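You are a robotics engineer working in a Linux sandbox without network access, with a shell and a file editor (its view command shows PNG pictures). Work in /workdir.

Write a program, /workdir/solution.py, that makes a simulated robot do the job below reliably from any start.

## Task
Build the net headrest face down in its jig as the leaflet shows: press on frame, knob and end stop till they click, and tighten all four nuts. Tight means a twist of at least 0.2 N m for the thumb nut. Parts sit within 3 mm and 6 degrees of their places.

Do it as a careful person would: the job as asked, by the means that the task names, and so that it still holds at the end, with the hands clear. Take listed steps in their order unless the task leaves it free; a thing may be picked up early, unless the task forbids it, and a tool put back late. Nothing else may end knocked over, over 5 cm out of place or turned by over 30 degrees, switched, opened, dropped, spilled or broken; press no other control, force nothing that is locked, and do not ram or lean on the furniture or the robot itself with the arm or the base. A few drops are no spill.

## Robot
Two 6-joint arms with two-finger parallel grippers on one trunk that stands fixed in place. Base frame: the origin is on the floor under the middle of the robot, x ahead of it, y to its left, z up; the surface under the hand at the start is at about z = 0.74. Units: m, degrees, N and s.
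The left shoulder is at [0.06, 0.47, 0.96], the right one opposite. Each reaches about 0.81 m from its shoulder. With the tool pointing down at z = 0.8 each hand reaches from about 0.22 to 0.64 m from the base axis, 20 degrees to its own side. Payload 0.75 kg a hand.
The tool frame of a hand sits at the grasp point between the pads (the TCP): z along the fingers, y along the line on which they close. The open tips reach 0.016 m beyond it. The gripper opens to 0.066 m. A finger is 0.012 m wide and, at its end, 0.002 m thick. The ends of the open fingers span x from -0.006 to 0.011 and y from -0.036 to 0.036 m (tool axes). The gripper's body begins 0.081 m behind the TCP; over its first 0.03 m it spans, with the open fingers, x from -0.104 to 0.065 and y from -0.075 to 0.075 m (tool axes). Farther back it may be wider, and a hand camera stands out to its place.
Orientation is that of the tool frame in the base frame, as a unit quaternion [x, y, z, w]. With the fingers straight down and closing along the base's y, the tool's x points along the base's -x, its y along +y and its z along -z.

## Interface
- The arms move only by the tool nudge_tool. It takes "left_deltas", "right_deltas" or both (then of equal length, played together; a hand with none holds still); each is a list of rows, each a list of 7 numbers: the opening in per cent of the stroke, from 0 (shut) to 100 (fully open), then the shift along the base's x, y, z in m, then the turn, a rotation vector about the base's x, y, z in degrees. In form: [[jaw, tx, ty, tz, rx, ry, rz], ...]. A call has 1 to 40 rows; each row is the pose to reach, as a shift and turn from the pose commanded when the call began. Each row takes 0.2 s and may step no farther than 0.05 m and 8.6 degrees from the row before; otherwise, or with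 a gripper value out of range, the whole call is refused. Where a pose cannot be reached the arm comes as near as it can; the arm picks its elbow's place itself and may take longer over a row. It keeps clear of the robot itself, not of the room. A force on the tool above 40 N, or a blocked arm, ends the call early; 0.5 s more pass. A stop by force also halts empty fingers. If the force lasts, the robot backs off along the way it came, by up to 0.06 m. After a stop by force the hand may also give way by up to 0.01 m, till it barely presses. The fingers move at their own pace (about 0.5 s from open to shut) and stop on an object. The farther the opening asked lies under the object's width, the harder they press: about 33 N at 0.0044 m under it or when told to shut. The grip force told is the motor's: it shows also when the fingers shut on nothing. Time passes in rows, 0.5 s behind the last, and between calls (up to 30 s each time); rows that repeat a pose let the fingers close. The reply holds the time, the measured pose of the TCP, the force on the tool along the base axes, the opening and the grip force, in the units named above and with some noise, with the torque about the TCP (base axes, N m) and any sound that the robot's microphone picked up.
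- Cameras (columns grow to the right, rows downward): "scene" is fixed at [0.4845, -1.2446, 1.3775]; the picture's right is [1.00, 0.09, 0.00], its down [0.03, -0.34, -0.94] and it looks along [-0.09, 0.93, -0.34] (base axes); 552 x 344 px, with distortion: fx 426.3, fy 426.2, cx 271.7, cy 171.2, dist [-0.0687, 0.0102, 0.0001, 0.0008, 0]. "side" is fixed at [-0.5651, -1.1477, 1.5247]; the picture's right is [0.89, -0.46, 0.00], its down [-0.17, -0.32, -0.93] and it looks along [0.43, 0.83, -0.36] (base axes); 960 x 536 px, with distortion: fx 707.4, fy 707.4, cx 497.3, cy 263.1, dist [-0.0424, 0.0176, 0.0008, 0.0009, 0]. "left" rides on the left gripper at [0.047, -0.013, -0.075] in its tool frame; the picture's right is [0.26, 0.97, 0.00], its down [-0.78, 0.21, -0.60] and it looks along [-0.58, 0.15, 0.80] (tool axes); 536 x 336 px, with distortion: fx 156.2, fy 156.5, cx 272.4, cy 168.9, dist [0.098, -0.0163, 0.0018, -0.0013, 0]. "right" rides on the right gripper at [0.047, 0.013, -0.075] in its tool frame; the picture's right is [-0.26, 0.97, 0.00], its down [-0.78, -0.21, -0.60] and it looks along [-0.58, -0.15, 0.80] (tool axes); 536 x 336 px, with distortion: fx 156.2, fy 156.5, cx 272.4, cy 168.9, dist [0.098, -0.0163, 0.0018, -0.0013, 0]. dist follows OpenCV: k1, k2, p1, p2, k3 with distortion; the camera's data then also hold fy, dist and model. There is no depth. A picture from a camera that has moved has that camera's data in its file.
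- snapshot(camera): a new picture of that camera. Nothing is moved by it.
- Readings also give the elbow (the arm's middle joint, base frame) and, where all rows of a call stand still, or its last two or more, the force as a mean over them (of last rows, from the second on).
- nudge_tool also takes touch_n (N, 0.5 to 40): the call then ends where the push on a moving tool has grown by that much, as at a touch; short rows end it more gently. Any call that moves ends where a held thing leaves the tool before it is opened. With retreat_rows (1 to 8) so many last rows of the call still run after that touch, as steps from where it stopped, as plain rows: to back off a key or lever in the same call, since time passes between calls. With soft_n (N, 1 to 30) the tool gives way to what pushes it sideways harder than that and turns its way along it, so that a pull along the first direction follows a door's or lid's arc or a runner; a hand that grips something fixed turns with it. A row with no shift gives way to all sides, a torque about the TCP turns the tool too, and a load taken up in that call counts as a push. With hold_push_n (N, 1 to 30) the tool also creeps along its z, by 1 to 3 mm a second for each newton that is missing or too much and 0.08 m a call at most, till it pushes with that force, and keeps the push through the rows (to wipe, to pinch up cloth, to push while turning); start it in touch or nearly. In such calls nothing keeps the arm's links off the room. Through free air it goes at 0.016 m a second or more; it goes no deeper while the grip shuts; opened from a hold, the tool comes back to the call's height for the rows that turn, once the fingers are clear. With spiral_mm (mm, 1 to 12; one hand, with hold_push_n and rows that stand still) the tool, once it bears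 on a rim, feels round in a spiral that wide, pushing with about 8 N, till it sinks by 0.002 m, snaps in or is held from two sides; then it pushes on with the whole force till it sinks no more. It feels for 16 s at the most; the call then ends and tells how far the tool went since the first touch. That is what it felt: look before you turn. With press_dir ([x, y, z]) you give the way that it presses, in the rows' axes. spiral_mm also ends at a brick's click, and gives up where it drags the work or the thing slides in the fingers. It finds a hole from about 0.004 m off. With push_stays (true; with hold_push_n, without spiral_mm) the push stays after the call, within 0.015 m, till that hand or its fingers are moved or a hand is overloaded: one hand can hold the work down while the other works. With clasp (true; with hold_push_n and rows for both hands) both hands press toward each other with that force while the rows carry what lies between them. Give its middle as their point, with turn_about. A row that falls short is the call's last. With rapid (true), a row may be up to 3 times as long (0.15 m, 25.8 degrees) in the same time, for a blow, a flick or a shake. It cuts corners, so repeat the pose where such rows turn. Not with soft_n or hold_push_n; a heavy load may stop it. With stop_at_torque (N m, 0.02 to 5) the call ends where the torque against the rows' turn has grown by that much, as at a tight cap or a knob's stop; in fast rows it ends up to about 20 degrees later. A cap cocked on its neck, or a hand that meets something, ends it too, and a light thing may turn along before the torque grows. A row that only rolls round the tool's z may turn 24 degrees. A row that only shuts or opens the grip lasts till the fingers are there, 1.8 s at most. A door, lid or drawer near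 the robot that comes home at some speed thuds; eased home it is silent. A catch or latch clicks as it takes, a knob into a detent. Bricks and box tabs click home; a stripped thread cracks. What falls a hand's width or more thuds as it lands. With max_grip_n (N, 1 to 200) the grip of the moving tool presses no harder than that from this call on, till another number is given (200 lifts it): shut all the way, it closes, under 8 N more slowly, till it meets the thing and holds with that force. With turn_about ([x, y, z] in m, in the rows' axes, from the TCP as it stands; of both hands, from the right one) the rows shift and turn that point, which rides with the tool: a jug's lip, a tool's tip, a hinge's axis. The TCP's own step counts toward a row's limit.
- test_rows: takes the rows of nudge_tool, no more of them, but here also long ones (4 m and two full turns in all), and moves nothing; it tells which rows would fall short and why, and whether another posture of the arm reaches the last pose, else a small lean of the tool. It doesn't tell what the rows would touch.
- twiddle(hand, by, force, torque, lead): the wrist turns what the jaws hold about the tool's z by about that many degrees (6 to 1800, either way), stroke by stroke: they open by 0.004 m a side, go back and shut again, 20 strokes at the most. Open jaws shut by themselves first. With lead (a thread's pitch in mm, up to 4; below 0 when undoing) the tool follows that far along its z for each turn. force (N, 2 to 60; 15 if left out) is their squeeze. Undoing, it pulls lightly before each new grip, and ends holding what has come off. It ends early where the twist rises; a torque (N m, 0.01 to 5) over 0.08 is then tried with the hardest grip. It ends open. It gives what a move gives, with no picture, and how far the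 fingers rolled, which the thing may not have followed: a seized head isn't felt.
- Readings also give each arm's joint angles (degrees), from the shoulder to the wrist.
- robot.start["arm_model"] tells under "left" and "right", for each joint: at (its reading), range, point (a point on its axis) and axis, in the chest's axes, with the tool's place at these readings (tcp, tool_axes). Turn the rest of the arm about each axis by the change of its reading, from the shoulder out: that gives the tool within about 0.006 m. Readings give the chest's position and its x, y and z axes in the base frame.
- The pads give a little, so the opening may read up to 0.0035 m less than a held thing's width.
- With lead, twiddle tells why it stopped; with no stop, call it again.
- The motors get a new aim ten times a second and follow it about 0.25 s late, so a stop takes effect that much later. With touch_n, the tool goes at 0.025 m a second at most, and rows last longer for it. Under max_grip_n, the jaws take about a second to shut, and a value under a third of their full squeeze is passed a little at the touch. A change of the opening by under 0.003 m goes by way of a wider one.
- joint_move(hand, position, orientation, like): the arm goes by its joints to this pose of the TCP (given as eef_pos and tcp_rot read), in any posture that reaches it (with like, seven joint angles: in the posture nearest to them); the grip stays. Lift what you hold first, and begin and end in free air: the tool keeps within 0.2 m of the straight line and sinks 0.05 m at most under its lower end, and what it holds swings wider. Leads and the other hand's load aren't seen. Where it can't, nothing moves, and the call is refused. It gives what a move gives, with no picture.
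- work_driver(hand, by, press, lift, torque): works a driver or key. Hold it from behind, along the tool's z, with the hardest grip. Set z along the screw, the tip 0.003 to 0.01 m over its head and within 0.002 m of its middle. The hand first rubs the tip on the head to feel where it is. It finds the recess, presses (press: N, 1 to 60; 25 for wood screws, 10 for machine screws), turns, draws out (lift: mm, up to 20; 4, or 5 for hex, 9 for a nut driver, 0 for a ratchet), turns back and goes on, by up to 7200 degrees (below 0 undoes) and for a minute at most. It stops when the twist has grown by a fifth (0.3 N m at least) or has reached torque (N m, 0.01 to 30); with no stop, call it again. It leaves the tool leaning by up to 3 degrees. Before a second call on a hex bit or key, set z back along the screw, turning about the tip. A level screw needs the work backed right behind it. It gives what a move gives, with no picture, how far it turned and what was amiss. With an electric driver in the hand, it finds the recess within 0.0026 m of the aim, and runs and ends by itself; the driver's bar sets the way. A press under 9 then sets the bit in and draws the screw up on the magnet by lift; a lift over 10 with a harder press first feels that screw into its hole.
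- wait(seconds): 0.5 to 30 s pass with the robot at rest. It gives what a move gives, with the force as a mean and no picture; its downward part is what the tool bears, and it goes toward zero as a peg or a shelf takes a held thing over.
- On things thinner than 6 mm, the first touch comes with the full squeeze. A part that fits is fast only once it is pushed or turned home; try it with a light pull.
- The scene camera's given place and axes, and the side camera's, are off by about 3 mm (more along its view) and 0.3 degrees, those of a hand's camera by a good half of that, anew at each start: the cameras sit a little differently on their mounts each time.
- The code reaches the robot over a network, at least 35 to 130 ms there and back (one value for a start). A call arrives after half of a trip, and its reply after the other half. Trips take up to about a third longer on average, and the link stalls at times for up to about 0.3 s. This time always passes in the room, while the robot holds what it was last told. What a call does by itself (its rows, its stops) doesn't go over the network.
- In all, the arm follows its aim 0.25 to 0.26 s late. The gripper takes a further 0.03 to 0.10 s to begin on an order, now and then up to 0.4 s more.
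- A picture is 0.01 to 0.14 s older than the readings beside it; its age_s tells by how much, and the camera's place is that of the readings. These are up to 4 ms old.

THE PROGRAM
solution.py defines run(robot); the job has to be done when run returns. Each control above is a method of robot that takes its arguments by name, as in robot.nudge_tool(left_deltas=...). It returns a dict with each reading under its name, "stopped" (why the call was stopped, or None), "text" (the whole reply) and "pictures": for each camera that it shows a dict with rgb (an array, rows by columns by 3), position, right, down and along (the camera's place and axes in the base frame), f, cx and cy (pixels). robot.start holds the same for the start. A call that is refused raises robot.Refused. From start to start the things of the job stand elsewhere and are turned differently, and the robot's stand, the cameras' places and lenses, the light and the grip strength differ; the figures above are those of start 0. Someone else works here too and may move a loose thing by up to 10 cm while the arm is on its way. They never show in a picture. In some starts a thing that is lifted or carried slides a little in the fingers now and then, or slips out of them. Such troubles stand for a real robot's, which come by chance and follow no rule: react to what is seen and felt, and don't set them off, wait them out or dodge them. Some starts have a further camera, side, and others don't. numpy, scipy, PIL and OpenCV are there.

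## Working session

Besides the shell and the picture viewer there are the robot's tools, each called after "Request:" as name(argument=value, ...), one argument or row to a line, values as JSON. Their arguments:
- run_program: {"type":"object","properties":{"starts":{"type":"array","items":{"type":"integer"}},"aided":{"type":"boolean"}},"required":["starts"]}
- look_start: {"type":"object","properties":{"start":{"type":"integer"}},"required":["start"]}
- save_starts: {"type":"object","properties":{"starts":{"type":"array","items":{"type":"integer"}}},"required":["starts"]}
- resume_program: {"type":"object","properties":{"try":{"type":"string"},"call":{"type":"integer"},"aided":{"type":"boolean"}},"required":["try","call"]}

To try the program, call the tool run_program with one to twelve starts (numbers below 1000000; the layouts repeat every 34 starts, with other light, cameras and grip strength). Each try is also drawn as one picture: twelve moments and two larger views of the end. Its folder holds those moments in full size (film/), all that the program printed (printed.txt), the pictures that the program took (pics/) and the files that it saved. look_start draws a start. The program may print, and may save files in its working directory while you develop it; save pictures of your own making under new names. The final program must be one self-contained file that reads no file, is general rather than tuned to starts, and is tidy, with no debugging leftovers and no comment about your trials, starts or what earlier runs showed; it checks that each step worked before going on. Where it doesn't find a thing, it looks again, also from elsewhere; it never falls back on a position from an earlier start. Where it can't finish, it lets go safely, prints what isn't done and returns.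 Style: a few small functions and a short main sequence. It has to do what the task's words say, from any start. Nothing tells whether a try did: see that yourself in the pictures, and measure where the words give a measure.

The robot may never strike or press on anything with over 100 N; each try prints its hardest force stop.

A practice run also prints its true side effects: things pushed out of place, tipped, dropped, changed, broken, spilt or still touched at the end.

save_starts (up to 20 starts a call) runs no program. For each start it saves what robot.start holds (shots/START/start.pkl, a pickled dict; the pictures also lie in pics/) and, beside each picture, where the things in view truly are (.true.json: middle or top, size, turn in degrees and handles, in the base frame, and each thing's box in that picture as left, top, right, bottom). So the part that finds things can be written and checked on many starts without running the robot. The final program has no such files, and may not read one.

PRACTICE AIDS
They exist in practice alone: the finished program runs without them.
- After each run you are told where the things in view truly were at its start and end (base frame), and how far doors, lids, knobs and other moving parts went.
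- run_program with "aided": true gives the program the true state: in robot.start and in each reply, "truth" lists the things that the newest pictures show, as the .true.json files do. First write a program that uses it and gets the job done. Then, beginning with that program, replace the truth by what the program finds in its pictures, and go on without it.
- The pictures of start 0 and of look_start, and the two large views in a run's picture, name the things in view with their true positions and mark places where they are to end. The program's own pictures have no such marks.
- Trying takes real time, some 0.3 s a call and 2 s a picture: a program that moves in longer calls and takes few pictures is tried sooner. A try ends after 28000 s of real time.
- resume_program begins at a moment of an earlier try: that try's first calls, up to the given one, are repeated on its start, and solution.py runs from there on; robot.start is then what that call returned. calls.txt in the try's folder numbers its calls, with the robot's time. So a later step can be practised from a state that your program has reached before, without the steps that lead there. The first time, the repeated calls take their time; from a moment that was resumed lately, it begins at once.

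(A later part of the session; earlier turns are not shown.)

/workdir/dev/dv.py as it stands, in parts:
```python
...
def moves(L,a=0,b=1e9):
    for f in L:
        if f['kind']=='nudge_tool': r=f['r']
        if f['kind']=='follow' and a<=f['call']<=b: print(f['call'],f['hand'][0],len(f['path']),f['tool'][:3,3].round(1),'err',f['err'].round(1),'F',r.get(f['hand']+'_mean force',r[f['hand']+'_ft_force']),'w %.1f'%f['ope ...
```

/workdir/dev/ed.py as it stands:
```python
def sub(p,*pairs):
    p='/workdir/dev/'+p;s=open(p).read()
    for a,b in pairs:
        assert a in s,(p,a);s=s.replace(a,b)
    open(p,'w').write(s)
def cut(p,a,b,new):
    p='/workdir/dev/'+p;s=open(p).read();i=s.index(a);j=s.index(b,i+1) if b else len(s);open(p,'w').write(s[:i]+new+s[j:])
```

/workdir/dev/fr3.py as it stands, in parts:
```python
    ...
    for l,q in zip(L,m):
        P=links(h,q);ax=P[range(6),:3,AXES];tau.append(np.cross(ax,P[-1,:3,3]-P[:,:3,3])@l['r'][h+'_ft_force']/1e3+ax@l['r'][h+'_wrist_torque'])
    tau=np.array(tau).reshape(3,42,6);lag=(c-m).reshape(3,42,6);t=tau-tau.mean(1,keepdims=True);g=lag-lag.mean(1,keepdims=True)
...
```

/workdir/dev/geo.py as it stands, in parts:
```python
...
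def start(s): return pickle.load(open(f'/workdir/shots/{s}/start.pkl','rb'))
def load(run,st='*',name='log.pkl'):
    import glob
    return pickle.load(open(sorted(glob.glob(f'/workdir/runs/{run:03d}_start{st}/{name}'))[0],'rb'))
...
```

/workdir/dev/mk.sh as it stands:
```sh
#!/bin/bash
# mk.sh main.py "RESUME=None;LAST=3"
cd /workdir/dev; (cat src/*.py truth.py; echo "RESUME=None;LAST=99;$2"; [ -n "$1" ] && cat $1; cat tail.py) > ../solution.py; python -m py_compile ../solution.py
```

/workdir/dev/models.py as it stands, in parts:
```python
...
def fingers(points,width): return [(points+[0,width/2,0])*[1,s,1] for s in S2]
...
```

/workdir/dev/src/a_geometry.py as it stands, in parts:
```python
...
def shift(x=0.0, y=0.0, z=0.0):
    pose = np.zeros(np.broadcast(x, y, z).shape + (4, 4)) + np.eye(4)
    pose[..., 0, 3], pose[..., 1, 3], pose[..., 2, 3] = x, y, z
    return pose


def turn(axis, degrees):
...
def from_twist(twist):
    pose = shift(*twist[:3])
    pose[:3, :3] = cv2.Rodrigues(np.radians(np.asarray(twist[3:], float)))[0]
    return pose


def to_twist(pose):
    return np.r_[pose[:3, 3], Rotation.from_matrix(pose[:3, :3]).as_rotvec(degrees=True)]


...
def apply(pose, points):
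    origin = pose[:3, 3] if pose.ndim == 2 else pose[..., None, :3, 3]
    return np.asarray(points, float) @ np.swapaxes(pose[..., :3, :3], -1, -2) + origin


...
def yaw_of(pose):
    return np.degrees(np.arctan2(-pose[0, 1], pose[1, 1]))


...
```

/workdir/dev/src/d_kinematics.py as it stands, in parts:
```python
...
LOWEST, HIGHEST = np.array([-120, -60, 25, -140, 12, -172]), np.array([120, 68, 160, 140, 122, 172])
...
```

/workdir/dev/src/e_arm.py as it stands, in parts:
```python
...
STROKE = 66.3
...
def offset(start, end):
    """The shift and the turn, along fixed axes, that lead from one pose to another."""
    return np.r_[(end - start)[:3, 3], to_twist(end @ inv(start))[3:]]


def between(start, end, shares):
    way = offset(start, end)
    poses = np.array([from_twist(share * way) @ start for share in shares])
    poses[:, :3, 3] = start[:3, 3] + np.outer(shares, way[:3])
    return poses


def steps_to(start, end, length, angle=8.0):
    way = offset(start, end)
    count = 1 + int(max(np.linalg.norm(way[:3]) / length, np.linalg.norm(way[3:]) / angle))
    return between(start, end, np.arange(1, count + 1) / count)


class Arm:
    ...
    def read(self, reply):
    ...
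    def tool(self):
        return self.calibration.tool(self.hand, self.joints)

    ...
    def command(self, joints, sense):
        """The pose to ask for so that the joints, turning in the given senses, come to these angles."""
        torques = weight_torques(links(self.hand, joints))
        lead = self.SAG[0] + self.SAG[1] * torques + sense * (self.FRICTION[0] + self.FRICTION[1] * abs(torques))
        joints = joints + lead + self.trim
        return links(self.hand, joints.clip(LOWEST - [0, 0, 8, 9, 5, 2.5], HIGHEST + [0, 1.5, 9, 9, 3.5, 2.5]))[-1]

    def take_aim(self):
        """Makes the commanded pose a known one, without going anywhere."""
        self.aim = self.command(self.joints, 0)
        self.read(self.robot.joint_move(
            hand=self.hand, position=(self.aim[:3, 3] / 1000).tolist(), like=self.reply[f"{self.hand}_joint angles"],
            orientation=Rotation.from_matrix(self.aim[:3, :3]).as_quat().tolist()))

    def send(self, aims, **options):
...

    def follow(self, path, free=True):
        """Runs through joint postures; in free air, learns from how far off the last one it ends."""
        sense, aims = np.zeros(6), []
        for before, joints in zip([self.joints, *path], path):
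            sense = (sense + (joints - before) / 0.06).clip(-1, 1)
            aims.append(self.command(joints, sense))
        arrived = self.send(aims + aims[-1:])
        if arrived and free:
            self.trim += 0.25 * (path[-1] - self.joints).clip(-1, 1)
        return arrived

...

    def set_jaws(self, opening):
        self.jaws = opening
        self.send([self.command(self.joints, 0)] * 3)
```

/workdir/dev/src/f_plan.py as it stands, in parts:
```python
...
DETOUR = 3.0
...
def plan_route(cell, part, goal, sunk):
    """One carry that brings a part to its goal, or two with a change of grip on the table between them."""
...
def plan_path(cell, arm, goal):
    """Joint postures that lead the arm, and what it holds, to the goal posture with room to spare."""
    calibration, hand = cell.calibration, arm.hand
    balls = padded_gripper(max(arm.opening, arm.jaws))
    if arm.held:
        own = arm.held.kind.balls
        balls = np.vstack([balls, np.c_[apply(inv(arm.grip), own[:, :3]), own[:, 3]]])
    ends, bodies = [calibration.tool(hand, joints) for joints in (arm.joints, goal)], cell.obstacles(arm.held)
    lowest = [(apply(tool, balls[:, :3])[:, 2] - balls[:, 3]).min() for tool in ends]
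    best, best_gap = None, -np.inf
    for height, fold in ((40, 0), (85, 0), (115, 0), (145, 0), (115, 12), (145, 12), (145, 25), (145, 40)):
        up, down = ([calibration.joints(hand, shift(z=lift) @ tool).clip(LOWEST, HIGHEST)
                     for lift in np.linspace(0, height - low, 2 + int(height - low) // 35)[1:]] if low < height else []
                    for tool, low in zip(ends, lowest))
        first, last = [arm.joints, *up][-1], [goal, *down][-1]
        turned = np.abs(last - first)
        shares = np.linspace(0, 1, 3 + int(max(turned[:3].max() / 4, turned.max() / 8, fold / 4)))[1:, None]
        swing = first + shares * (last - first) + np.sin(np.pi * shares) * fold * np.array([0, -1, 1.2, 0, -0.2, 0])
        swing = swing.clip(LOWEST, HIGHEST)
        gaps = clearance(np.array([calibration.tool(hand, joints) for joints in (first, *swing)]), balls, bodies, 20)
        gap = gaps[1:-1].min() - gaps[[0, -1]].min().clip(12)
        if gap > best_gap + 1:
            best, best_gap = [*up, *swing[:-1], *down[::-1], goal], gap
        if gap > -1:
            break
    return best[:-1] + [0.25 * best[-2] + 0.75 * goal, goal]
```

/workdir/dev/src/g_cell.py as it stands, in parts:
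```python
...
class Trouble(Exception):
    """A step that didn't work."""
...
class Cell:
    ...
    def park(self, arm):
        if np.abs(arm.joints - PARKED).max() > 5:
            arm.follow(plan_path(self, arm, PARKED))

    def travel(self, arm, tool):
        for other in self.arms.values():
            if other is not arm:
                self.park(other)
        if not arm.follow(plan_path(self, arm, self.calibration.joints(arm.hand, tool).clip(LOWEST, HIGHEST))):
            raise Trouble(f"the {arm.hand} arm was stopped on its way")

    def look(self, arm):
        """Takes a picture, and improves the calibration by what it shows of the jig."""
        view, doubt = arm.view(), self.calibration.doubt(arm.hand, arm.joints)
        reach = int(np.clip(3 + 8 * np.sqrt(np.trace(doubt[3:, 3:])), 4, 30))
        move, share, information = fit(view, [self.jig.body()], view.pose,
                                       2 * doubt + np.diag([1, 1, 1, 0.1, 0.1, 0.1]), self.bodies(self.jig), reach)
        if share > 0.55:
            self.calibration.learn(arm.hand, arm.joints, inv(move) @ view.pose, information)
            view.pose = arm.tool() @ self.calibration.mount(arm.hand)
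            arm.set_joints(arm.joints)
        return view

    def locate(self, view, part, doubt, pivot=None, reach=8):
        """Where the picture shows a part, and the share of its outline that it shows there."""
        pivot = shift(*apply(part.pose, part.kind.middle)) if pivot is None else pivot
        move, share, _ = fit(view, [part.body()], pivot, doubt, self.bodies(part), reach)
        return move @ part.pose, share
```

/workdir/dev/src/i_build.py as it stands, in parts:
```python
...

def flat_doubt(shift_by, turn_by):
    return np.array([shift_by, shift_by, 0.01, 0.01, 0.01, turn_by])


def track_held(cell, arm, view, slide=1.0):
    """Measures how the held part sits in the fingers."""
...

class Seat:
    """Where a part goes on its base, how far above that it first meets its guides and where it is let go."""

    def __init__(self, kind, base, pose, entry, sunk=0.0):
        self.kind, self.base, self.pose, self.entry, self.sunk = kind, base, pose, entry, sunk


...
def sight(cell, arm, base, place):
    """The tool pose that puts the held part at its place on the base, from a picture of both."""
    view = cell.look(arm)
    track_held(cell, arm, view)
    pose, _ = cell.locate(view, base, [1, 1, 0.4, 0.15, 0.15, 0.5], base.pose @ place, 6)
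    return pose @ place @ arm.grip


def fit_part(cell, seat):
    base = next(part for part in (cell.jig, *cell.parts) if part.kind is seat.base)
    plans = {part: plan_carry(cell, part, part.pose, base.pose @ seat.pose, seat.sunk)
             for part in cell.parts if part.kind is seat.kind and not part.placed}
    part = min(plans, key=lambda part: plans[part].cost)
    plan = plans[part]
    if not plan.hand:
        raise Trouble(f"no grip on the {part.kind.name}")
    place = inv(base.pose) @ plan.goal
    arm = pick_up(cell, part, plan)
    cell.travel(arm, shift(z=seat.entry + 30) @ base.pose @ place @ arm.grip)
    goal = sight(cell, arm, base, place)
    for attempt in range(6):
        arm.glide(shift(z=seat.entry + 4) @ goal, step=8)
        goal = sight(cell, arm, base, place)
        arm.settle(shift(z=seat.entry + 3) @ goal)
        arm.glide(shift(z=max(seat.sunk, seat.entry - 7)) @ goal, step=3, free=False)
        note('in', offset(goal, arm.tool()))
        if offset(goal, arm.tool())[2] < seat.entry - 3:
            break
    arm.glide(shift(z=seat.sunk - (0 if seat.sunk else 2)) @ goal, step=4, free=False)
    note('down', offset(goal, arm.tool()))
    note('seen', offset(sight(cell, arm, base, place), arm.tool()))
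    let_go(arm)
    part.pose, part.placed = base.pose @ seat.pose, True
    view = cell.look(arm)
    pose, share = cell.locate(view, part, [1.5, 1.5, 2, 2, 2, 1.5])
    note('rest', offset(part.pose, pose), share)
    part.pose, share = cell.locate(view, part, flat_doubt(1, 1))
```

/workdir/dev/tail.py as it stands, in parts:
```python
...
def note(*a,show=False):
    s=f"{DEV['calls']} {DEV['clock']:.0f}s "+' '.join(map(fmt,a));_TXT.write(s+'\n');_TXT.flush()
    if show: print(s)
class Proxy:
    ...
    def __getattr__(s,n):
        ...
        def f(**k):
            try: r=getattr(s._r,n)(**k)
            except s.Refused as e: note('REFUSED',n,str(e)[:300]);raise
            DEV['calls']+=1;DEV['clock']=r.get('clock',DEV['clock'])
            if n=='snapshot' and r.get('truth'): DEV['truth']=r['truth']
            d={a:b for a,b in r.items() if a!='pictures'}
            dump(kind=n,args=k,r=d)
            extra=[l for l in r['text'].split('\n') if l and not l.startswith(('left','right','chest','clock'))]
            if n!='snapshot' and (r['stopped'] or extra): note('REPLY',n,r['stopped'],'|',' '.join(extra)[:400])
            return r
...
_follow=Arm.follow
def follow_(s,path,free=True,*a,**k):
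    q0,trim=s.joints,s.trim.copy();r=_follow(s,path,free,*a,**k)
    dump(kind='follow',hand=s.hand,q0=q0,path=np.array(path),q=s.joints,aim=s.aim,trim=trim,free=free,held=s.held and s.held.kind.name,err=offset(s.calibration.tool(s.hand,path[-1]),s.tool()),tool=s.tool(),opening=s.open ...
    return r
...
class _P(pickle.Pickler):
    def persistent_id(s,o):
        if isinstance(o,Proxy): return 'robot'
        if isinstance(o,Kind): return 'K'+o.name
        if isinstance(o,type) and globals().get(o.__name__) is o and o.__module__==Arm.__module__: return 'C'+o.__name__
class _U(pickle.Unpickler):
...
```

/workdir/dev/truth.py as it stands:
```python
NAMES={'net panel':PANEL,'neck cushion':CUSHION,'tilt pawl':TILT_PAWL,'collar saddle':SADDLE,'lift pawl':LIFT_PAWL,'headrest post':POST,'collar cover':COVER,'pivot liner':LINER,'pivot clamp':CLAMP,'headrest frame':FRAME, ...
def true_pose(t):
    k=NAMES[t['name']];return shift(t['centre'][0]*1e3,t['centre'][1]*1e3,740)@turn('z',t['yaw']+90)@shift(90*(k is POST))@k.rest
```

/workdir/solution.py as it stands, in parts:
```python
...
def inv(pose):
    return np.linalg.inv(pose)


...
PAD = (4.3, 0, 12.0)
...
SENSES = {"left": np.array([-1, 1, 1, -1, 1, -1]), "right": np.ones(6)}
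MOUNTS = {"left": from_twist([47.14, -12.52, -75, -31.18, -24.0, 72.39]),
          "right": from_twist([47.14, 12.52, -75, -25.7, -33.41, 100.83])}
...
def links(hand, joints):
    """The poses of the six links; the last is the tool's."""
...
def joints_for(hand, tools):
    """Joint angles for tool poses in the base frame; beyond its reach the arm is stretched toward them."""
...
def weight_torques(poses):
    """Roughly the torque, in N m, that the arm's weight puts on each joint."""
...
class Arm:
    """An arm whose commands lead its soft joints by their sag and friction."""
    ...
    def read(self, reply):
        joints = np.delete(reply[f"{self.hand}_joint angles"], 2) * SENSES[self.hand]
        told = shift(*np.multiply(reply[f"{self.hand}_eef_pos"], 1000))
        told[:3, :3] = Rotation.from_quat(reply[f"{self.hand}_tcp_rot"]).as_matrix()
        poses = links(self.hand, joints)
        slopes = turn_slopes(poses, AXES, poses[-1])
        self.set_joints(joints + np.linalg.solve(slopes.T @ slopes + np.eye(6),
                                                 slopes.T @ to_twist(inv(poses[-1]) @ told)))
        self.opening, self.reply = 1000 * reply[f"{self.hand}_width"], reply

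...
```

```bash
cd /workdir/dev; python - <<'E'
from ed import *
cut('src/e_arm.py','    def follow','    def set_jaws','''    def follow(self, path, learn=False):
        """Runs through joint postures, easing in to the last; learn trims later commands by what it is missed by."""
        sense, aims = np.zeros(6), [self.aim]
        for before, joints in zip([self.joints, *path], path):
            sense = (sense + (joints - before) / 0.06).clip(-1, 1)
            aims.append(self.command(joints, sense))
        arrived = self.send([*aims[1:-1], *between(*aims[-2:], (0.55, 0.87, 1, 1))])
        if arrived and learn:
            self.trim += 0.4 * (path[-1] - self.joints).clip(-1.5, 1.5)
        return arrived

    def glide(self, *tools, step=12.0, learn=False):
        """Moves the tool along straight lines, by step in each row."""
        poses = np.vstack([steps_to(a, b, step, 6) for a, b in zip([self.tool(), *tools], tools)])
        return self.follow([self.calibration.joints(self.hand, pose) for pose in poses], learn)

    def press(self, force, rows=5, **options):
        still = [[min(100 * self.jaws / STROKE, 100), 0, 0, 0, 0, 0, 0]] * rows
        self.read(self.robot.nudge_tool(**{f"{self.hand}_deltas": still}, hold_push_n=force, press_dir=[0, 0, -1],
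                                        **options))

''')
sub('src/f_plan.py',("    return best[:-1] + [0.25 * best[-2] + 0.75 * goal, goal]","    return best"))
cut('src/g_cell.py','    def travel','    def look','''    def travel(self, arm, tool):
        """Brings the tool down to a pose from above, with the other arm out of the way."""
        for other in self.arms.values():
            if other is not arm:
                self.park(other)
        above, there = (self.calibration.joints(arm.hand, shift(z=z) @ tool).clip(LOWEST, HIGHEST) for z in (10, 0))
        if not arm.follow(plan_path(self, arm, above) + [there], learn=True):
            raise Trouble(f"the {arm.hand} arm was stopped on its way")

''')
cut('src/i_build.py','def flat_doubt','class Seat:','''def track_held(cell, arm, view):
    """Measures how the held part sits in the fingers."""
    part, pads = arm.held, arm.tool() @ shift(*PAD)
    part.pose = arm.tool() @ inv(arm.anchor)
    pose, share = cell.locate(view, part, [0.8, 0.6, 0.25, 1, 1.5, 1], pads)
    slid, slid_share = cell.locate(view, part, [3, 0.6, 3, 1.5, 7, 1.5], pads, 20)
    note('held', to_twist(inv(pads) @ pose @ inv(part.pose) @ pads), share, to_twist(inv(pads) @ slid @ inv(part.pose) @ pads), slid_share)
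    if slid_share > share + 0.1:
        pose, arm.anchor = slid, inv(slid) @ arm.tool()
    part.pose, arm.grip = pose, inv(pose) @ arm.tool()


def pick_up(cell, plan):
    arm, part = cell.arms[plan.hand], plan.part
    arm.jaws, part.pose = plan.opening, plan.start
    clear = apply(part.pose, part.kind.balls[:, :3])[:, 2].max() - apply(part.pose @ plan.grip, PAD)[2] + 14
    for height, doubt, reach in ((clear + 50, 6, 18), (clear + 12, 2.5, 10), (clear - 3, 1.5, 8)):
        if height > clear + 20:
            cell.travel(arm, shift(z=height) @ part.pose @ plan.grip)
        else:
            arm.glide(shift(z=height) @ part.pose @ plan.grip, learn=True)
        pose, share = cell.locate(cell.look(arm), part, [doubt, doubt, 0.5, 0.25, 0.25, doubt], reach=reach)
        note('seen', offset(part.pose, pose), share)
        if share < 0.35:
            raise Trouble(f"the {part.kind.name} isn't where it was")
        part.pose = lying(part.kind, pose)
    part.pose = pose
    arm.glide(pose @ plan.grip, step=7)
    note('at grip', offset(pose @ plan.grip, arm.tool()))
    arm.set_jaws(0)
    note('width', arm.opening, plan.width, offset(pose @ plan.grip, arm.tool()))
    if abs(arm.opening + 1.5 - plan.width) > 3.5:
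        raise Trouble(f"the fingers missed the {part.kind.name}")
    pads = plan.grip @ shift(*PAD)
    slack = to_twist(inv(pose @ pads) @ arm.tool() @ shift(*PAD))
    arm.held = part
    arm.grip = arm.anchor = pads @ from_twist(slack * [1, 0, 1, 0, 1, 0]) @ inv(shift(*PAD))
    arm.glide(shift(z=30) @ arm.tool(), step=10)
    track_held(cell, arm, cell.look(arm))
    return arm


def lying(kind, pose):
    """The pose flat on the table that is nearest to the given one."""
    flat = turn("z", yaw_of(pose)) @ kind.rest
    return shift(*(apply(pose, kind.middle) - apply(flat, kind.middle))[:2]) @ flat


def let_go(arm):
    arm.held = None
    arm.set_jaws(arm.opening + 8)
    arm.glide(shift(z=40) @ arm.tool(), step=10)


def put_down(cell, plan):
    arm = pick_up(cell, plan)
    cell.travel(arm, shift(z=20) @ plan.goal @ arm.grip)
    track_held(cell, arm, cell.look(arm))
    arm.glide(shift(z=-1) @ plan.goal @ arm.grip, step=6)
    plan.part.pose = lying(plan.part.kind, plan.part.pose)
    let_go(arm)


''')
cut('src/i_build.py','def fit_part',None,'''def fit_part(cell, seat):
    base = next(part for part in (cell.jig, *cell.parts) if part.kind is seat.base)
    while True:
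        route = min((plan_route(cell, part, base.pose @ seat.pose, seat.sunk)
                     for part in cell.parts if part.kind is seat.kind and not part.placed),
                    key=lambda route: sum(plan.cost + DETOUR for plan in route))
        plan = route[0]
        note('plan', len(route), plan.hand, plan.cost, plan.grip[:3, 3], Rotation.from_matrix(plan.grip[:3, :3]).as_euler('ZXY', True))
        if np.isinf(plan.cost):
            raise Trouble(f"no grip on the {seat.kind.name}")
        if len(route) == 1:
            break
        put_down(cell, plan)
    part, place = plan.part, inv(base.pose) @ plan.goal
    arm = pick_up(cell, plan)
    hover = seat.entry + 3 + 0.02 * np.abs(part.kind.balls).max()
    cell.travel(arm, shift(z=hover + 25) @ base.pose @ place @ arm.grip)
    goal = sight(cell, arm, base, place)
    arm.glide(shift(z=hover + 8) @ goal, step=8, learn=True)
    for attempt in range(3):
        goal = sight(cell, arm, base, place)
        arm.glide(shift(z=hover + 7) @ goal, shift(z=hover) @ goal, step=6, learn=True)
        goal = sight(cell, arm, base, place)
        note('hover', offset(goal, arm.tool()))
        arm.glide(shift(z=max(seat.sunk, seat.entry - 7)) @ goal, step=3)
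        note('in', offset(goal, arm.tool()), seat.entry)
        if offset(goal, arm.tool())[2] < seat.entry - 3:
            break
    else:
        arm.press(8, spiral_mm=4)
        note('spiral', offset(goal, arm.tool()))
        arm.take_aim()
    arm.glide(shift(*offset(goal, arm.tool())[:2], seat.sunk - (0 if seat.sunk else 4)) @ goal, step=4)
    note('down', offset(goal, arm.tool()))
    note('seen', offset(sight(cell, arm, base, place), arm.tool()))
    let_go(arm)
    part.pose, part.placed = base.pose @ seat.pose, True
    view = cell.look(arm)
    pose, share = cell.locate(view, part, [1.5, 1.5, 2, 2, 2, 1.5])
    note('rest', offset(part.pose, pose), share)
    part.pose, share = cell.locate(view, part, [1, 1, 0.01, 0.01, 0.01, 1])


''')
E
./mk.sh main1.py "LAST=12"
```

```text
(no output)
```

Request:
run_program(
  starts=[16,0,27],
  aided=true,
)

```text
start 16: the program ran to its end; ended at 7 s after 5 calls; force stops 0; side effects: none; picture: runs/014_start16/film.png
truly, at the start (base frame, m): net panel middle [0.43, 0.328, 0.751], turned 1.0 degrees; neck cushion middle [0.402, -0.224, 0.751], turned 174.0 degrees; tilt pawl middle [0.623, -0.411, 0.747], turned -80.0 degrees; collar saddle middle [0.56, -0.154, 0.77], turned -47.0 degrees; lift pawl middle [0.275, -0.4, 0.746], turned -56.0 degrees; headrest post middle [0.433, -0.325, 0.752], turned -90.0 degrees; collar cover middle [0.348, -0.117, 0.746], turned -60.0 degrees; pivot liner middle [0.214, -0.174, 0.748], turned -168.0 degrees; pivot clamp middle [0.365, 0.167, 0.746], turned 160.0 degrees; pivot liner middle [0.273, 0.082, 0.748], turned 165.0 degrees; pivot clamp middle [0.244, 0.181, 0.746], turned 43.0 degrees; headrest frame middle [0.404, 0.533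, 0.769], turned 162.0 degrees; coat knob middle [0.303, -0.023, 0.754], turned -7.0 degrees; end stop middle [0.251, -0.114, 0.747], turned 75.0 degrees; thumb nut middle [0.262, -0.162, 0.747], turned -111.0 degrees; thumb nut middle [0.243, 0.341, 0.747], turned -6.0 degrees
truly, at the end (base frame, m): net panel middle [0.43, 0.328, 0.751], turned 1.0 degrees; neck cushion middle [0.402, -0.224, 0.751], turned 174.0 degrees; tilt pawl middle [0.623, -0.411, 0.747], turned -80.0 degrees; collar saddle middle [0.56, -0.154, 0.77], turned -47.0 degrees; lift pawl middle [0.275, -0.4, 0.746], turned -56.0 degrees; headrest post middle [0.433, -0.325, 0.752], turned -90.0 degrees; collar cover middle [0.348, -0.117, 0.746], turned -60.0 degrees; pivot clamp middle [0.365, 0.167, 0.746], turned 160.0 degrees; pivot liner middle [0.273, 0.082, 0.748], turned 165.0 degrees; pivot clamp middle [0.244, 0.181, 0.746], turned 43.0 degrees; headrest frame middle [0.404, 0.533, 0.769], turned 162.0 degrees; coat knob middle [0.303, -0.023, 0.754], turned -7.0 degrees; thumb nut middle [0.243, 0.341, 0.747], turned -6.0 degrees; chair leg middle [0.251, -0.75, 0.759], turned 90.0 degrees; chair leg middle [0.324, -0.753, 0.759], turned 91.0 degrees; chair leg middle [0.178, -0.753, 0.759], turned 89.0 degrees
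5 7s 19, in run
    cell,first=restore(*RESUME) if RESUME else (boot(robot),0)
                                                ~~~~^^^^^^^
  File "solution.py", line 1115, in boot
    cell.travel(arm,P[np.argmax(score)]);cell.look(arm)
    ~~~~~~~~~~~^^^^^^^^^^^^^^^^^^^^^^^^^
  File "solution.py", line 930, in travel
    if not arm.follow(plan_path(self, arm, above) + [there], learn=True):
           ~~~~~~~~~~^^^^^^^^^^^^^^^^^^^^^^^^^^^^^^^^^^^^^^^^^^^^^^^^^^^
  File "solution.py", line 1164, in follow_
    q0,trim=s.joints,s.trim.copy();r=_follow(s,path,free,*a,**k)
                                     ~~~~~~~^^^^^^^^^^^^^^^^^^^^
TypeError: Arm.follow() got multiple values for argument 'learn'

start 0: the program ran to its end; ended at 7 s after 5 calls; force stops 0; side effects: none; picture: runs/014_start0/film.png
truly, at the start (base frame, m): net panel middle [0.517, 0.246, 0.751], turned 175.0 degrees; neck cushion middle [0.587, -0.334, 0.751], turned 6.0 degrees; tilt pawl middle [0.453, -0.32, 0.747], turned -170.0 degrees; collar saddle middle [0.567, -0.22, 0.77], turned -177.0 degrees; lift pawl middle [0.375, -0.315, 0.746], turned -100.0 degrees; headrest post middle [0.483, -0.425, 0.752], turned -90.0 degrees; collar cover middle [0.34, -0.241, 0.746], turned 6.0 degrees; pivot liner middle [0.299, -0.144, 0.748], turned 83.0 degrees; pivot clamp middle [0.401, 0.102, 0.747], turned -97.0 degrees; pivot liner middle [0.28, -0.098, 0.748], turned -54.0 degrees; pivot clamp middle [0.349, 0.095, 0.746], turned -94.0 degrees; headrest frame middle [0.55, 0.426, 0.769], turned 170.0 degrees; coat knob middle [0.309, 0.165, 0.754], turned 44.0 degrees; end stop middle [0.325, -0.395, 0.747], turned 102.0 degrees; thumb nut middle [0.272, 0.11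, 0.747], turned 143.0 degrees; thumb nut middle [0.404, -0.111, 0.747], turned 82.0 degrees
truly, at the end (base frame, m): net panel middle [0.517, 0.246, 0.751], turned 175.0 degrees; neck cushion middle [0.587, -0.334, 0.751], turned 6.0 degrees; tilt pawl middle [0.453, -0.32, 0.747], turned -170.0 degrees; collar saddle middle [0.567, -0.22, 0.77], turned -177.0 degrees; lift pawl middle [0.375, -0.315, 0.746], turned -100.0 degrees; headrest post middle [0.483, -0.425, 0.752], turned -90.0 degrees; collar cover middle [0.34, -0.241, 0.746], turned 6.0 degrees; pivot liner middle [0.299, -0.144, 0.748], turned 83.0 degrees; pivot clamp middle [0.401, 0.102, 0.747], turned -97.0 degrees; pivot liner middle [0.28, -0.098, 0.748], turned -54.0 degrees; pivot clamp middle [0.349, 0.095, 0.746], turned -94.0 degrees; headrest frame middle [0.55, 0.426, 0.769], turned 170.0 degrees; coat knob middle [0.309, 0.165, 0.754], turned 44.0 degrees; end stop middle [0.325, -0.395, 0.747], turned 102.0 degrees; thumb nut middle [0.272, 0.11, 0.747], turned 143.0 degrees; thumb nut middle [0.404, -0.111, 0.747], turned 82.0 degrees
5 7s 19, in run
    cell,first=restore(*RESUME) if RESUME else (boot(robot),0)
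                                                ~~~~^^^^^^^
  File "solution.py", line 1115, in boot
    cell.travel(arm,P[np.argmax(score)]);cell.look(arm)
    ~~~~~~~~~~~^^^^^^^^^^^^^^^^^^^^^^^^^
  File "solution.py", line 930, in travel
    if not arm.follow(plan_path(self, arm, above) + [there], learn=True):
           ~~~~~~~~~~^^^^^^^^^^^^^^^^^^^^^^^^^^^^^^^^^^^^^^^^^^^^^^^^^^^
  File "solution.py", line 1164, in follow_
    q0,trim=s.joints,s.trim.copy();r=_follow(s,path,free,*a,**k)
                                     ~~~~~~~^^^^^^^^^^^^^^^^^^^^
TypeError: Arm.follow() got multiple values for argument 'learn'

start 27: the program ran to its end; ended at 6 s after 5 calls; force stops 0; side effects: none; picture: runs/014_start27/film.png
truly, at the start (base frame, m): net panel middle [0.533, 0.165, 0.751], turned 0.0 degrees; neck cushion middle [0.611, -0.357, 0.751], turned 7.0 degrees; tilt pawl middle [0.452, -0.329, 0.747], turned 102.0 degrees; collar saddle middle [0.545, -0.285, 0.771], turned 10.0 degrees; lift pawl middle [0.37, -0.311, 0.746], turned -72.0 degrees; headrest post middle [0.533, -0.475, 0.752], turned -90.0 degrees; collar cover middle [0.396, -0.207, 0.746], turned -115.0 degrees; pivot liner middle [0.314, -0.387, 0.748], turned 167.0 degrees; pivot clamp middle [0.344, -0.02, 0.746], turned 125.0 degrees; pivot liner middle [0.657, -0.259, 0.748], turned 24.0 degrees; pivot clamp middle [0.442, 0.059, 0.746], turned -158.0 degrees; headrest frame middle [0.457, 0.38, 0.769], turned -97.0 degrees; coat knob middle [0.335, 0.357, 0.754], turned -95.0 degrees; end stop middle [0.443, -0.564, 0.747], turned 94.0 degrees; thumb nut middle [0.354, 0.153, 0.747], turned -135.0 degrees; thumb nut middle [0.402, 0.002, 0.747], turned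 -100.0 degrees
truly, at the end (base frame, m): net panel middle [0.533, 0.165, 0.751], turned 0.0 degrees; neck cushion middle [0.611, -0.357, 0.751], turned 7.0 degrees; tilt pawl middle [0.452, -0.329, 0.747], turned 102.0 degrees; collar saddle middle [0.545, -0.285, 0.771], turned 10.0 degrees; lift pawl middle [0.37, -0.311, 0.746], turned -72.0 degrees; headrest post middle [0.533, -0.475, 0.752], turned -90.0 degrees; collar cover middle [0.396, -0.207, 0.746], turned -115.0 degrees; pivot liner middle [0.314, -0.387, 0.748], turned 167.0 degrees; pivot clamp middle [0.344, -0.02, 0.746], turned 125.0 degrees; pivot liner middle [0.657, -0.259, 0.748], turned 24.0 degrees; pivot clamp middle [0.442, 0.059, 0.746], turned -158.0 degrees; headrest frame middle [0.457, 0.38, 0.769], turned -97.0 degrees; coat knob middle [0.335, 0.357, 0.754], turned -95.0 degrees; end stop middle [0.443, -0.564, 0.747], turned 94.0 degrees; thumb nut middle [0.354, 0.153, 0.747], turned -135.0 degrees; thumb nut middle [0.402, 0.002, 0.747], turned -100.0 degrees
5 6s 19, in run
    cell,first=restore(*RESUME) if RESUME else (boot(robot),0)
                                                ~~~~^^^^^^^
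  File "solution.py", line 1115, in boot
    cell.travel(arm,P[np.argmax(score)]);cell.look(arm)
    ~~~~~~~~~~~^^^^^^^^^^^^^^^^^^^^^^^^^
  File "solution.py", line 930, in travel
    if not arm.follow(plan_path(self, arm, above) + [there], learn=True):
           ~~~~~~~~~~^^^^^^^^^^^^^^^^^^^^^^^^^^^^^^^^^^^^^^^^^^^^^^^^^^^
  File "solution.py", line 1164, in follow_
    q0,trim=s.joints,s.trim.copy();r=_follow(s,path,free,*a,**k)
                                     ~~~~~~~^^^^^^^^^^^^^^^^^^^^
TypeError: Arm.follow() got multiple values for argument 'learn'
```

```bash
cd /workdir/runs; cat 014_start16/notes.txt | cut -c1-330
```

```text
5 7s 19, in run
    cell,first=restore(*RESUME) if RESUME else (boot(robot),0)
                                                ~~~~^^^^^^^
  File "solution.py", line 1115, in boot
    cell.travel(arm,P[np.argmax(score)]);cell.look(arm)
    ~~~~~~~~~~~^^^^^^^^^^^^^^^^^^^^^^^^^
  File "solution.py", line 930, in travel
    if not arm.follow(plan_path(self, arm, above) + [there], learn=True):
           ~~~~~~~~~~^^^^^^^^^^^^^^^^^^^^^^^^^^^^^^^^^^^^^^^^^^^^^^^^^^^
  File "solution.py", line 1164, in follow_
    q0,trim=s.joints,s.trim.copy();r=_follow(s,path,free,*a,**k)
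                                     ~~~~~~~^^^^^^^^^^^^^^^^^^^^
TypeError: Arm.follow() got multiple values for argument 'learn'

5 7s end cpu 1
```

```bash
cd /workdir/dev; sed -i 's/def follow_(s,path,free=True,\*a,\*\*k):/def follow_(s,path,learn=False,*a,**k):\n    free=learn/' tail.py
cat > mock.py <<'E'
"""smoke test of ../solution.py on a kinematic stand-in: python mock.py START"""
import sys,os,runpy,pickle,numpy as np
os.makedirs('/tmp/mock%s'%sys.argv[1],exist_ok=True);os.chdir('/tmp/mock%s'%sys.argv[1])
G={'__name__':'sol'};exec(compile(open('/workdir/solution.py').read(),'/workdir/solution.py','exec'),G);globals().update({k:v for k,v in G.items() if k[:2]!='__'})
class Mock:
    class Refused(Exception): pass
    def __init__(s,st):
        s.r=pickle.load(open(f'/workdir/shots/{st}/start.pkl','rb'));s.t=0
        s.q={h:np.delete(s.r[h+'_joint angles'],2)*SENSES[h] for h in SENSES};s.aim={h:links(h,q)[-1] for h,q in s.q.items()};s.w={h:66 for h in SENSES}
        import json,glob
        T=[]
        for f in glob.glob(f'/workdir/shots/{st}/pics/*.true.json'):
            t=json.load(open(f));t=t if isinstance(t,list) else next(v for v in t.values() if isinstance(v,list));T+=[x for x in t if x['centre'] not in [o['centre'] for o in T]]
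        s.start=dict(s.reply(),truth=T)
    def reply(s):
        r=dict(stopped=None,text='',clock=s.t)
        for h,q in s.q.items():
            p=links(h,q)[-1];r.update({h+'_joint angles':np.insert(q*SENSES[h],2,0).tolist(),h+'_eef_pos':p[:3,3]/1e3,h+'_tcp_rot':Rotation.from_matrix(p[:3,:3]).as_quat(),h+'_width':s.w[h]/1e3,h+'_ft_force':[0,0,0],h+'_mean force':[0,0,0],h+'_wrist_torque':[0,0,0],h+'_grasp_force':0})
        return r
    def to(s,h,aim):
        c=joints_for(h,aim)
        if np.abs(links(h,c)[-1]-aim).max()>0.5 or c[1]>70 or c[4]>126 or abs(c[5])>175: print('UNREACHABLE',h,c)
        t=weight_torques(links(h,c));m=c-Arm.SAG[0]-Arm.SAG[1]*t;f=Arm.FRICTION[0]+Arm.FRICTION[1]*abs(t);s.q[h]=s.q[h].clip(m-f,m+f)
    def nudge_tool(s,**k):
        for h in SENSES:
            last=np.zeros(7);base=s.aim[h];assert len(k.get(h+'_deltas',[]))<=40
            for row in k.get(h+'_deltas',[]):
                row=np.array(row);assert 0<=row[0]<=100 and np.linalg.norm((row-last)[1:4])<=.05;last=row;s.t+=.2
                a=from_twist([0,0,0,*row[4:]])@base;a[:3,3]=base[:3,3]+row[1:4]*1e3;s.to(h,a);s.aim[h]=a;s.w[h]=row[0]*.663 or W[0]
        s.t+=.6;return s.reply()
    def joint_move(s,hand,position,orientation,like=None):
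        a=shift(*np.multiply(position,1e3));a[:3,:3]=Rotation.from_quat(orientation).as_matrix();s.aim[hand]=a;s.to(hand,a);s.t+=1.3;return s.reply()
    def wait(s,seconds): s.t+=seconds;return s.reply()
    def twiddle(s,**k): return s.reply()
    def snapshot(s,camera):
        c=links(camera,s.q[camera])[-1]@MOUNTS[camera]
        return dict(stopped=None,text='',pictures={camera:dict(s.r['pictures'][camera],position=c[:3,3]/1e3,right=c[:3,0],down=c[:3,1],along=c[:3,2])})
W=[20];_pu=G['pick_up']
def pu(cell,plan,*a,**k): W[0]=plan.width-1;return _pu(cell,plan,*a,**k)
G['pick_up']=pu;G['fit']=lambda *a,**k:(np.eye(4),0.8,np.diag([9,9,9,99,99,99.]));G['dump']=lambda **k:0
if os.path.exists('/workdir/dev/mockx.py'): exec(open('/workdir/dev/mockx.py').read())
m=Mock(int(sys.argv[1]));G['run'](m);print('mock',sys.argv[1],'done at %.0f s, cpu %.0f'%(m.t,time.process_time()))
E
./mk.sh main1.py "LAST=12"; python mock.py 16
```

```text
mock 16 done at 524 s, cpu 18
```

Request:
run_program(
  starts=[16,27],
  aided=true,
)

```text
start 16: the program ran to its end; ended at 608 s after 337 calls; force stops 0; side effects: none; picture: runs/015_start16/film.png
truly, at the start (base frame, m): net panel middle [0.43, 0.328, 0.751], turned 1.0 degrees; neck cushion middle [0.402, -0.224, 0.751], turned 174.0 degrees; tilt pawl middle [0.623, -0.411, 0.747], turned -80.0 degrees; collar saddle middle [0.56, -0.154, 0.77], turned -47.0 degrees; lift pawl middle [0.275, -0.4, 0.746], turned -56.0 degrees; headrest post middle [0.433, -0.325, 0.752], turned -90.0 degrees; collar cover middle [0.348, -0.117, 0.746], turned -60.0 degrees; pivot liner middle [0.214, -0.174, 0.748], turned -168.0 degrees; pivot clamp middle [0.365, 0.167, 0.746], turned 160.0 degrees;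 pivot liner middle [0.273, 0.082, 0.748], turned 165.0 degrees; pivot clamp middle [0.244, 0.181, 0.746], turned 43.0 degrees; headrest frame middle [0.404, 0.533, 0.769], turned 162.0 degrees; coat knob middle [0.303, -0.023, 0.754], turned -7.0 degrees; end stop middle [0.251, -0.114, 0.747], turned 75.0 degrees; thumb nut middle [0.262, -0.162, 0.747], turned -111.0 degrees; thumb nut middle [0.243, 0.341, 0.747], turned -6.0 degrees
truly, at the end (base frame, m): net panel middle [0.479, 0.069, 0.761], turned -90.0 degrees; neck cushion middle [0.452, 0.069, 0.763], turned 90.0 degrees; tilt pawl middle [0.458, 0.07, 0.79], turned 90.0 degrees; collar saddle middle [0.33, 0.07, 0.826], turned 90.0 degrees; lift pawl middle [0.332, 0.07, 0.81], turned 90.0 degrees; headrest post middle [0.347, 0.069, 0.813], turned -90.0 degrees; collar cover middle [0.331, 0.069, 0.839], turned 90.0 degrees; pivot liner middle [0.438, 0.03, 0.791], turned 90.0 degrees; pivot clamp middle [0.492, 0.109, 0.771], turned 52.0 degrees; pivot liner middle [0.438, 0.109, 0.791], turned -90.0 degrees; pivot clamp middle [0.443, 0.016, 0.817], turned 85.0 degrees; headrest frame middle [0.479, 0.069, 0.795], turned -90.0 degrees; coat knob middle [0.303, -0.023, 0.754], turned -7.0 degrees; end stop middle [0.251, -0.114, 0.747], turned 75.0 degrees; thumb nut middle [0.262, -0.162, 0.747], turned -111.0 degrees; thumb nut middle [0.253, -0.333, 0.747], turned -178.0 degrees

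start 27: the program ran to its end; ended at 161 s after 82 calls; force stops 0; side effects: none; picture: runs/015_start27/film.png
truly, at the start (base frame, m): net panel middle [0.533, 0.165, 0.751], turned 0.0 degrees; neck cushion middle [0.611, -0.357, 0.751], turned 7.0 degrees; tilt pawl middle [0.452, -0.329, 0.747], turned 102.0 degrees; collar saddle middle [0.545, -0.285, 0.771], turned 10.0 degrees; lift pawl middle [0.37, -0.311, 0.746], turned -72.0 degrees; headrest post middle [0.533, -0.475, 0.752], turned -90.0 degrees; collar cover middle [0.396, -0.207, 0.746], turned -115.0 degrees; pivot liner middle [0.314, -0.387, 0.748], turned 167.0 degrees; pivot clamp middle [0.344, -0.02, 0.746], turned 125.0 degrees; pivot liner middle [0.657, -0.259, 0.748], turned 24.0 degrees; pivot clamp middle [0.442, 0.059, 0.746], turned -158.0 degrees; headrest frame middle [0.457, 0.38, 0.769], turned -97.0 degrees; coat knob middle [0.335, 0.357, 0.754], turned -95.0 degrees; end stop middle [0.443, -0.564, 0.747], turned 94.0 degrees; thumb nut middle [0.354, 0.153, 0.747], turned -135.0 degrees; thumb nut middle [0.402, 0.002, 0.747], turned -100.0 degrees
truly, at the end (base frame, m): net panel middle [0.581, -0.081, 0.761], turned -90.0 degrees; neck cushion middle [0.552, -0.082, 0.763], turned 90.0 degrees; tilt pawl middle [0.452, -0.329, 0.747], turned 102.0 degrees; collar saddle middle [0.545, -0.285, 0.771], turned 10.0 degrees; headrest post middle [0.533, -0.475, 0.752], turned -90.0 degrees; collar cover middle [0.396, -0.207, 0.746], turned -115.0 degrees; pivot clamp middle [0.344, -0.02, 0.746], turned 125.0 degrees; pivot liner middle [0.657, -0.259, 0.748], turned 24.0 degrees; pivot clamp middle [0.442, 0.059, 0.746], turned -158.0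 degrees; headrest frame middle [0.457, 0.38, 0.769], turned -97.0 degrees; coat knob middle [0.335, 0.357, 0.754], turned -95.0 degrees; end stop middle [0.443, -0.564, 0.747], turned 94.0 degrees; thumb nut middle [0.354, 0.153, 0.747], turned -135.0 degrees; thumb nut middle [0.402, 0.002, 0.747], turned -100.0 degrees; thumb nut middle [0.316, -0.093, 0.747], turned -118.0 degrees; thumb nut middle [0.346, 0.085, 0.747], turned -49.0 degrees
82 160s Traceback (most recent call last):
  File "solution.py", line 1188, in run
    try: _run(DEV['robot'])
         ~~~~^^^^^^^^^^^^^^
  File "solution.py", line 1122, in run
    fit_part(cell,SEATS[step]);tell_truth(cell,SEATS[step].kind)
    ~~~~~~~~^^^^^^^^^^^^^^^^^^
  File "solution.py", line 1057, in fit_part
    raise Trouble(f"no grip on the {seat.kind.name}")
<run_path>.Trouble: no grip on the frame
```

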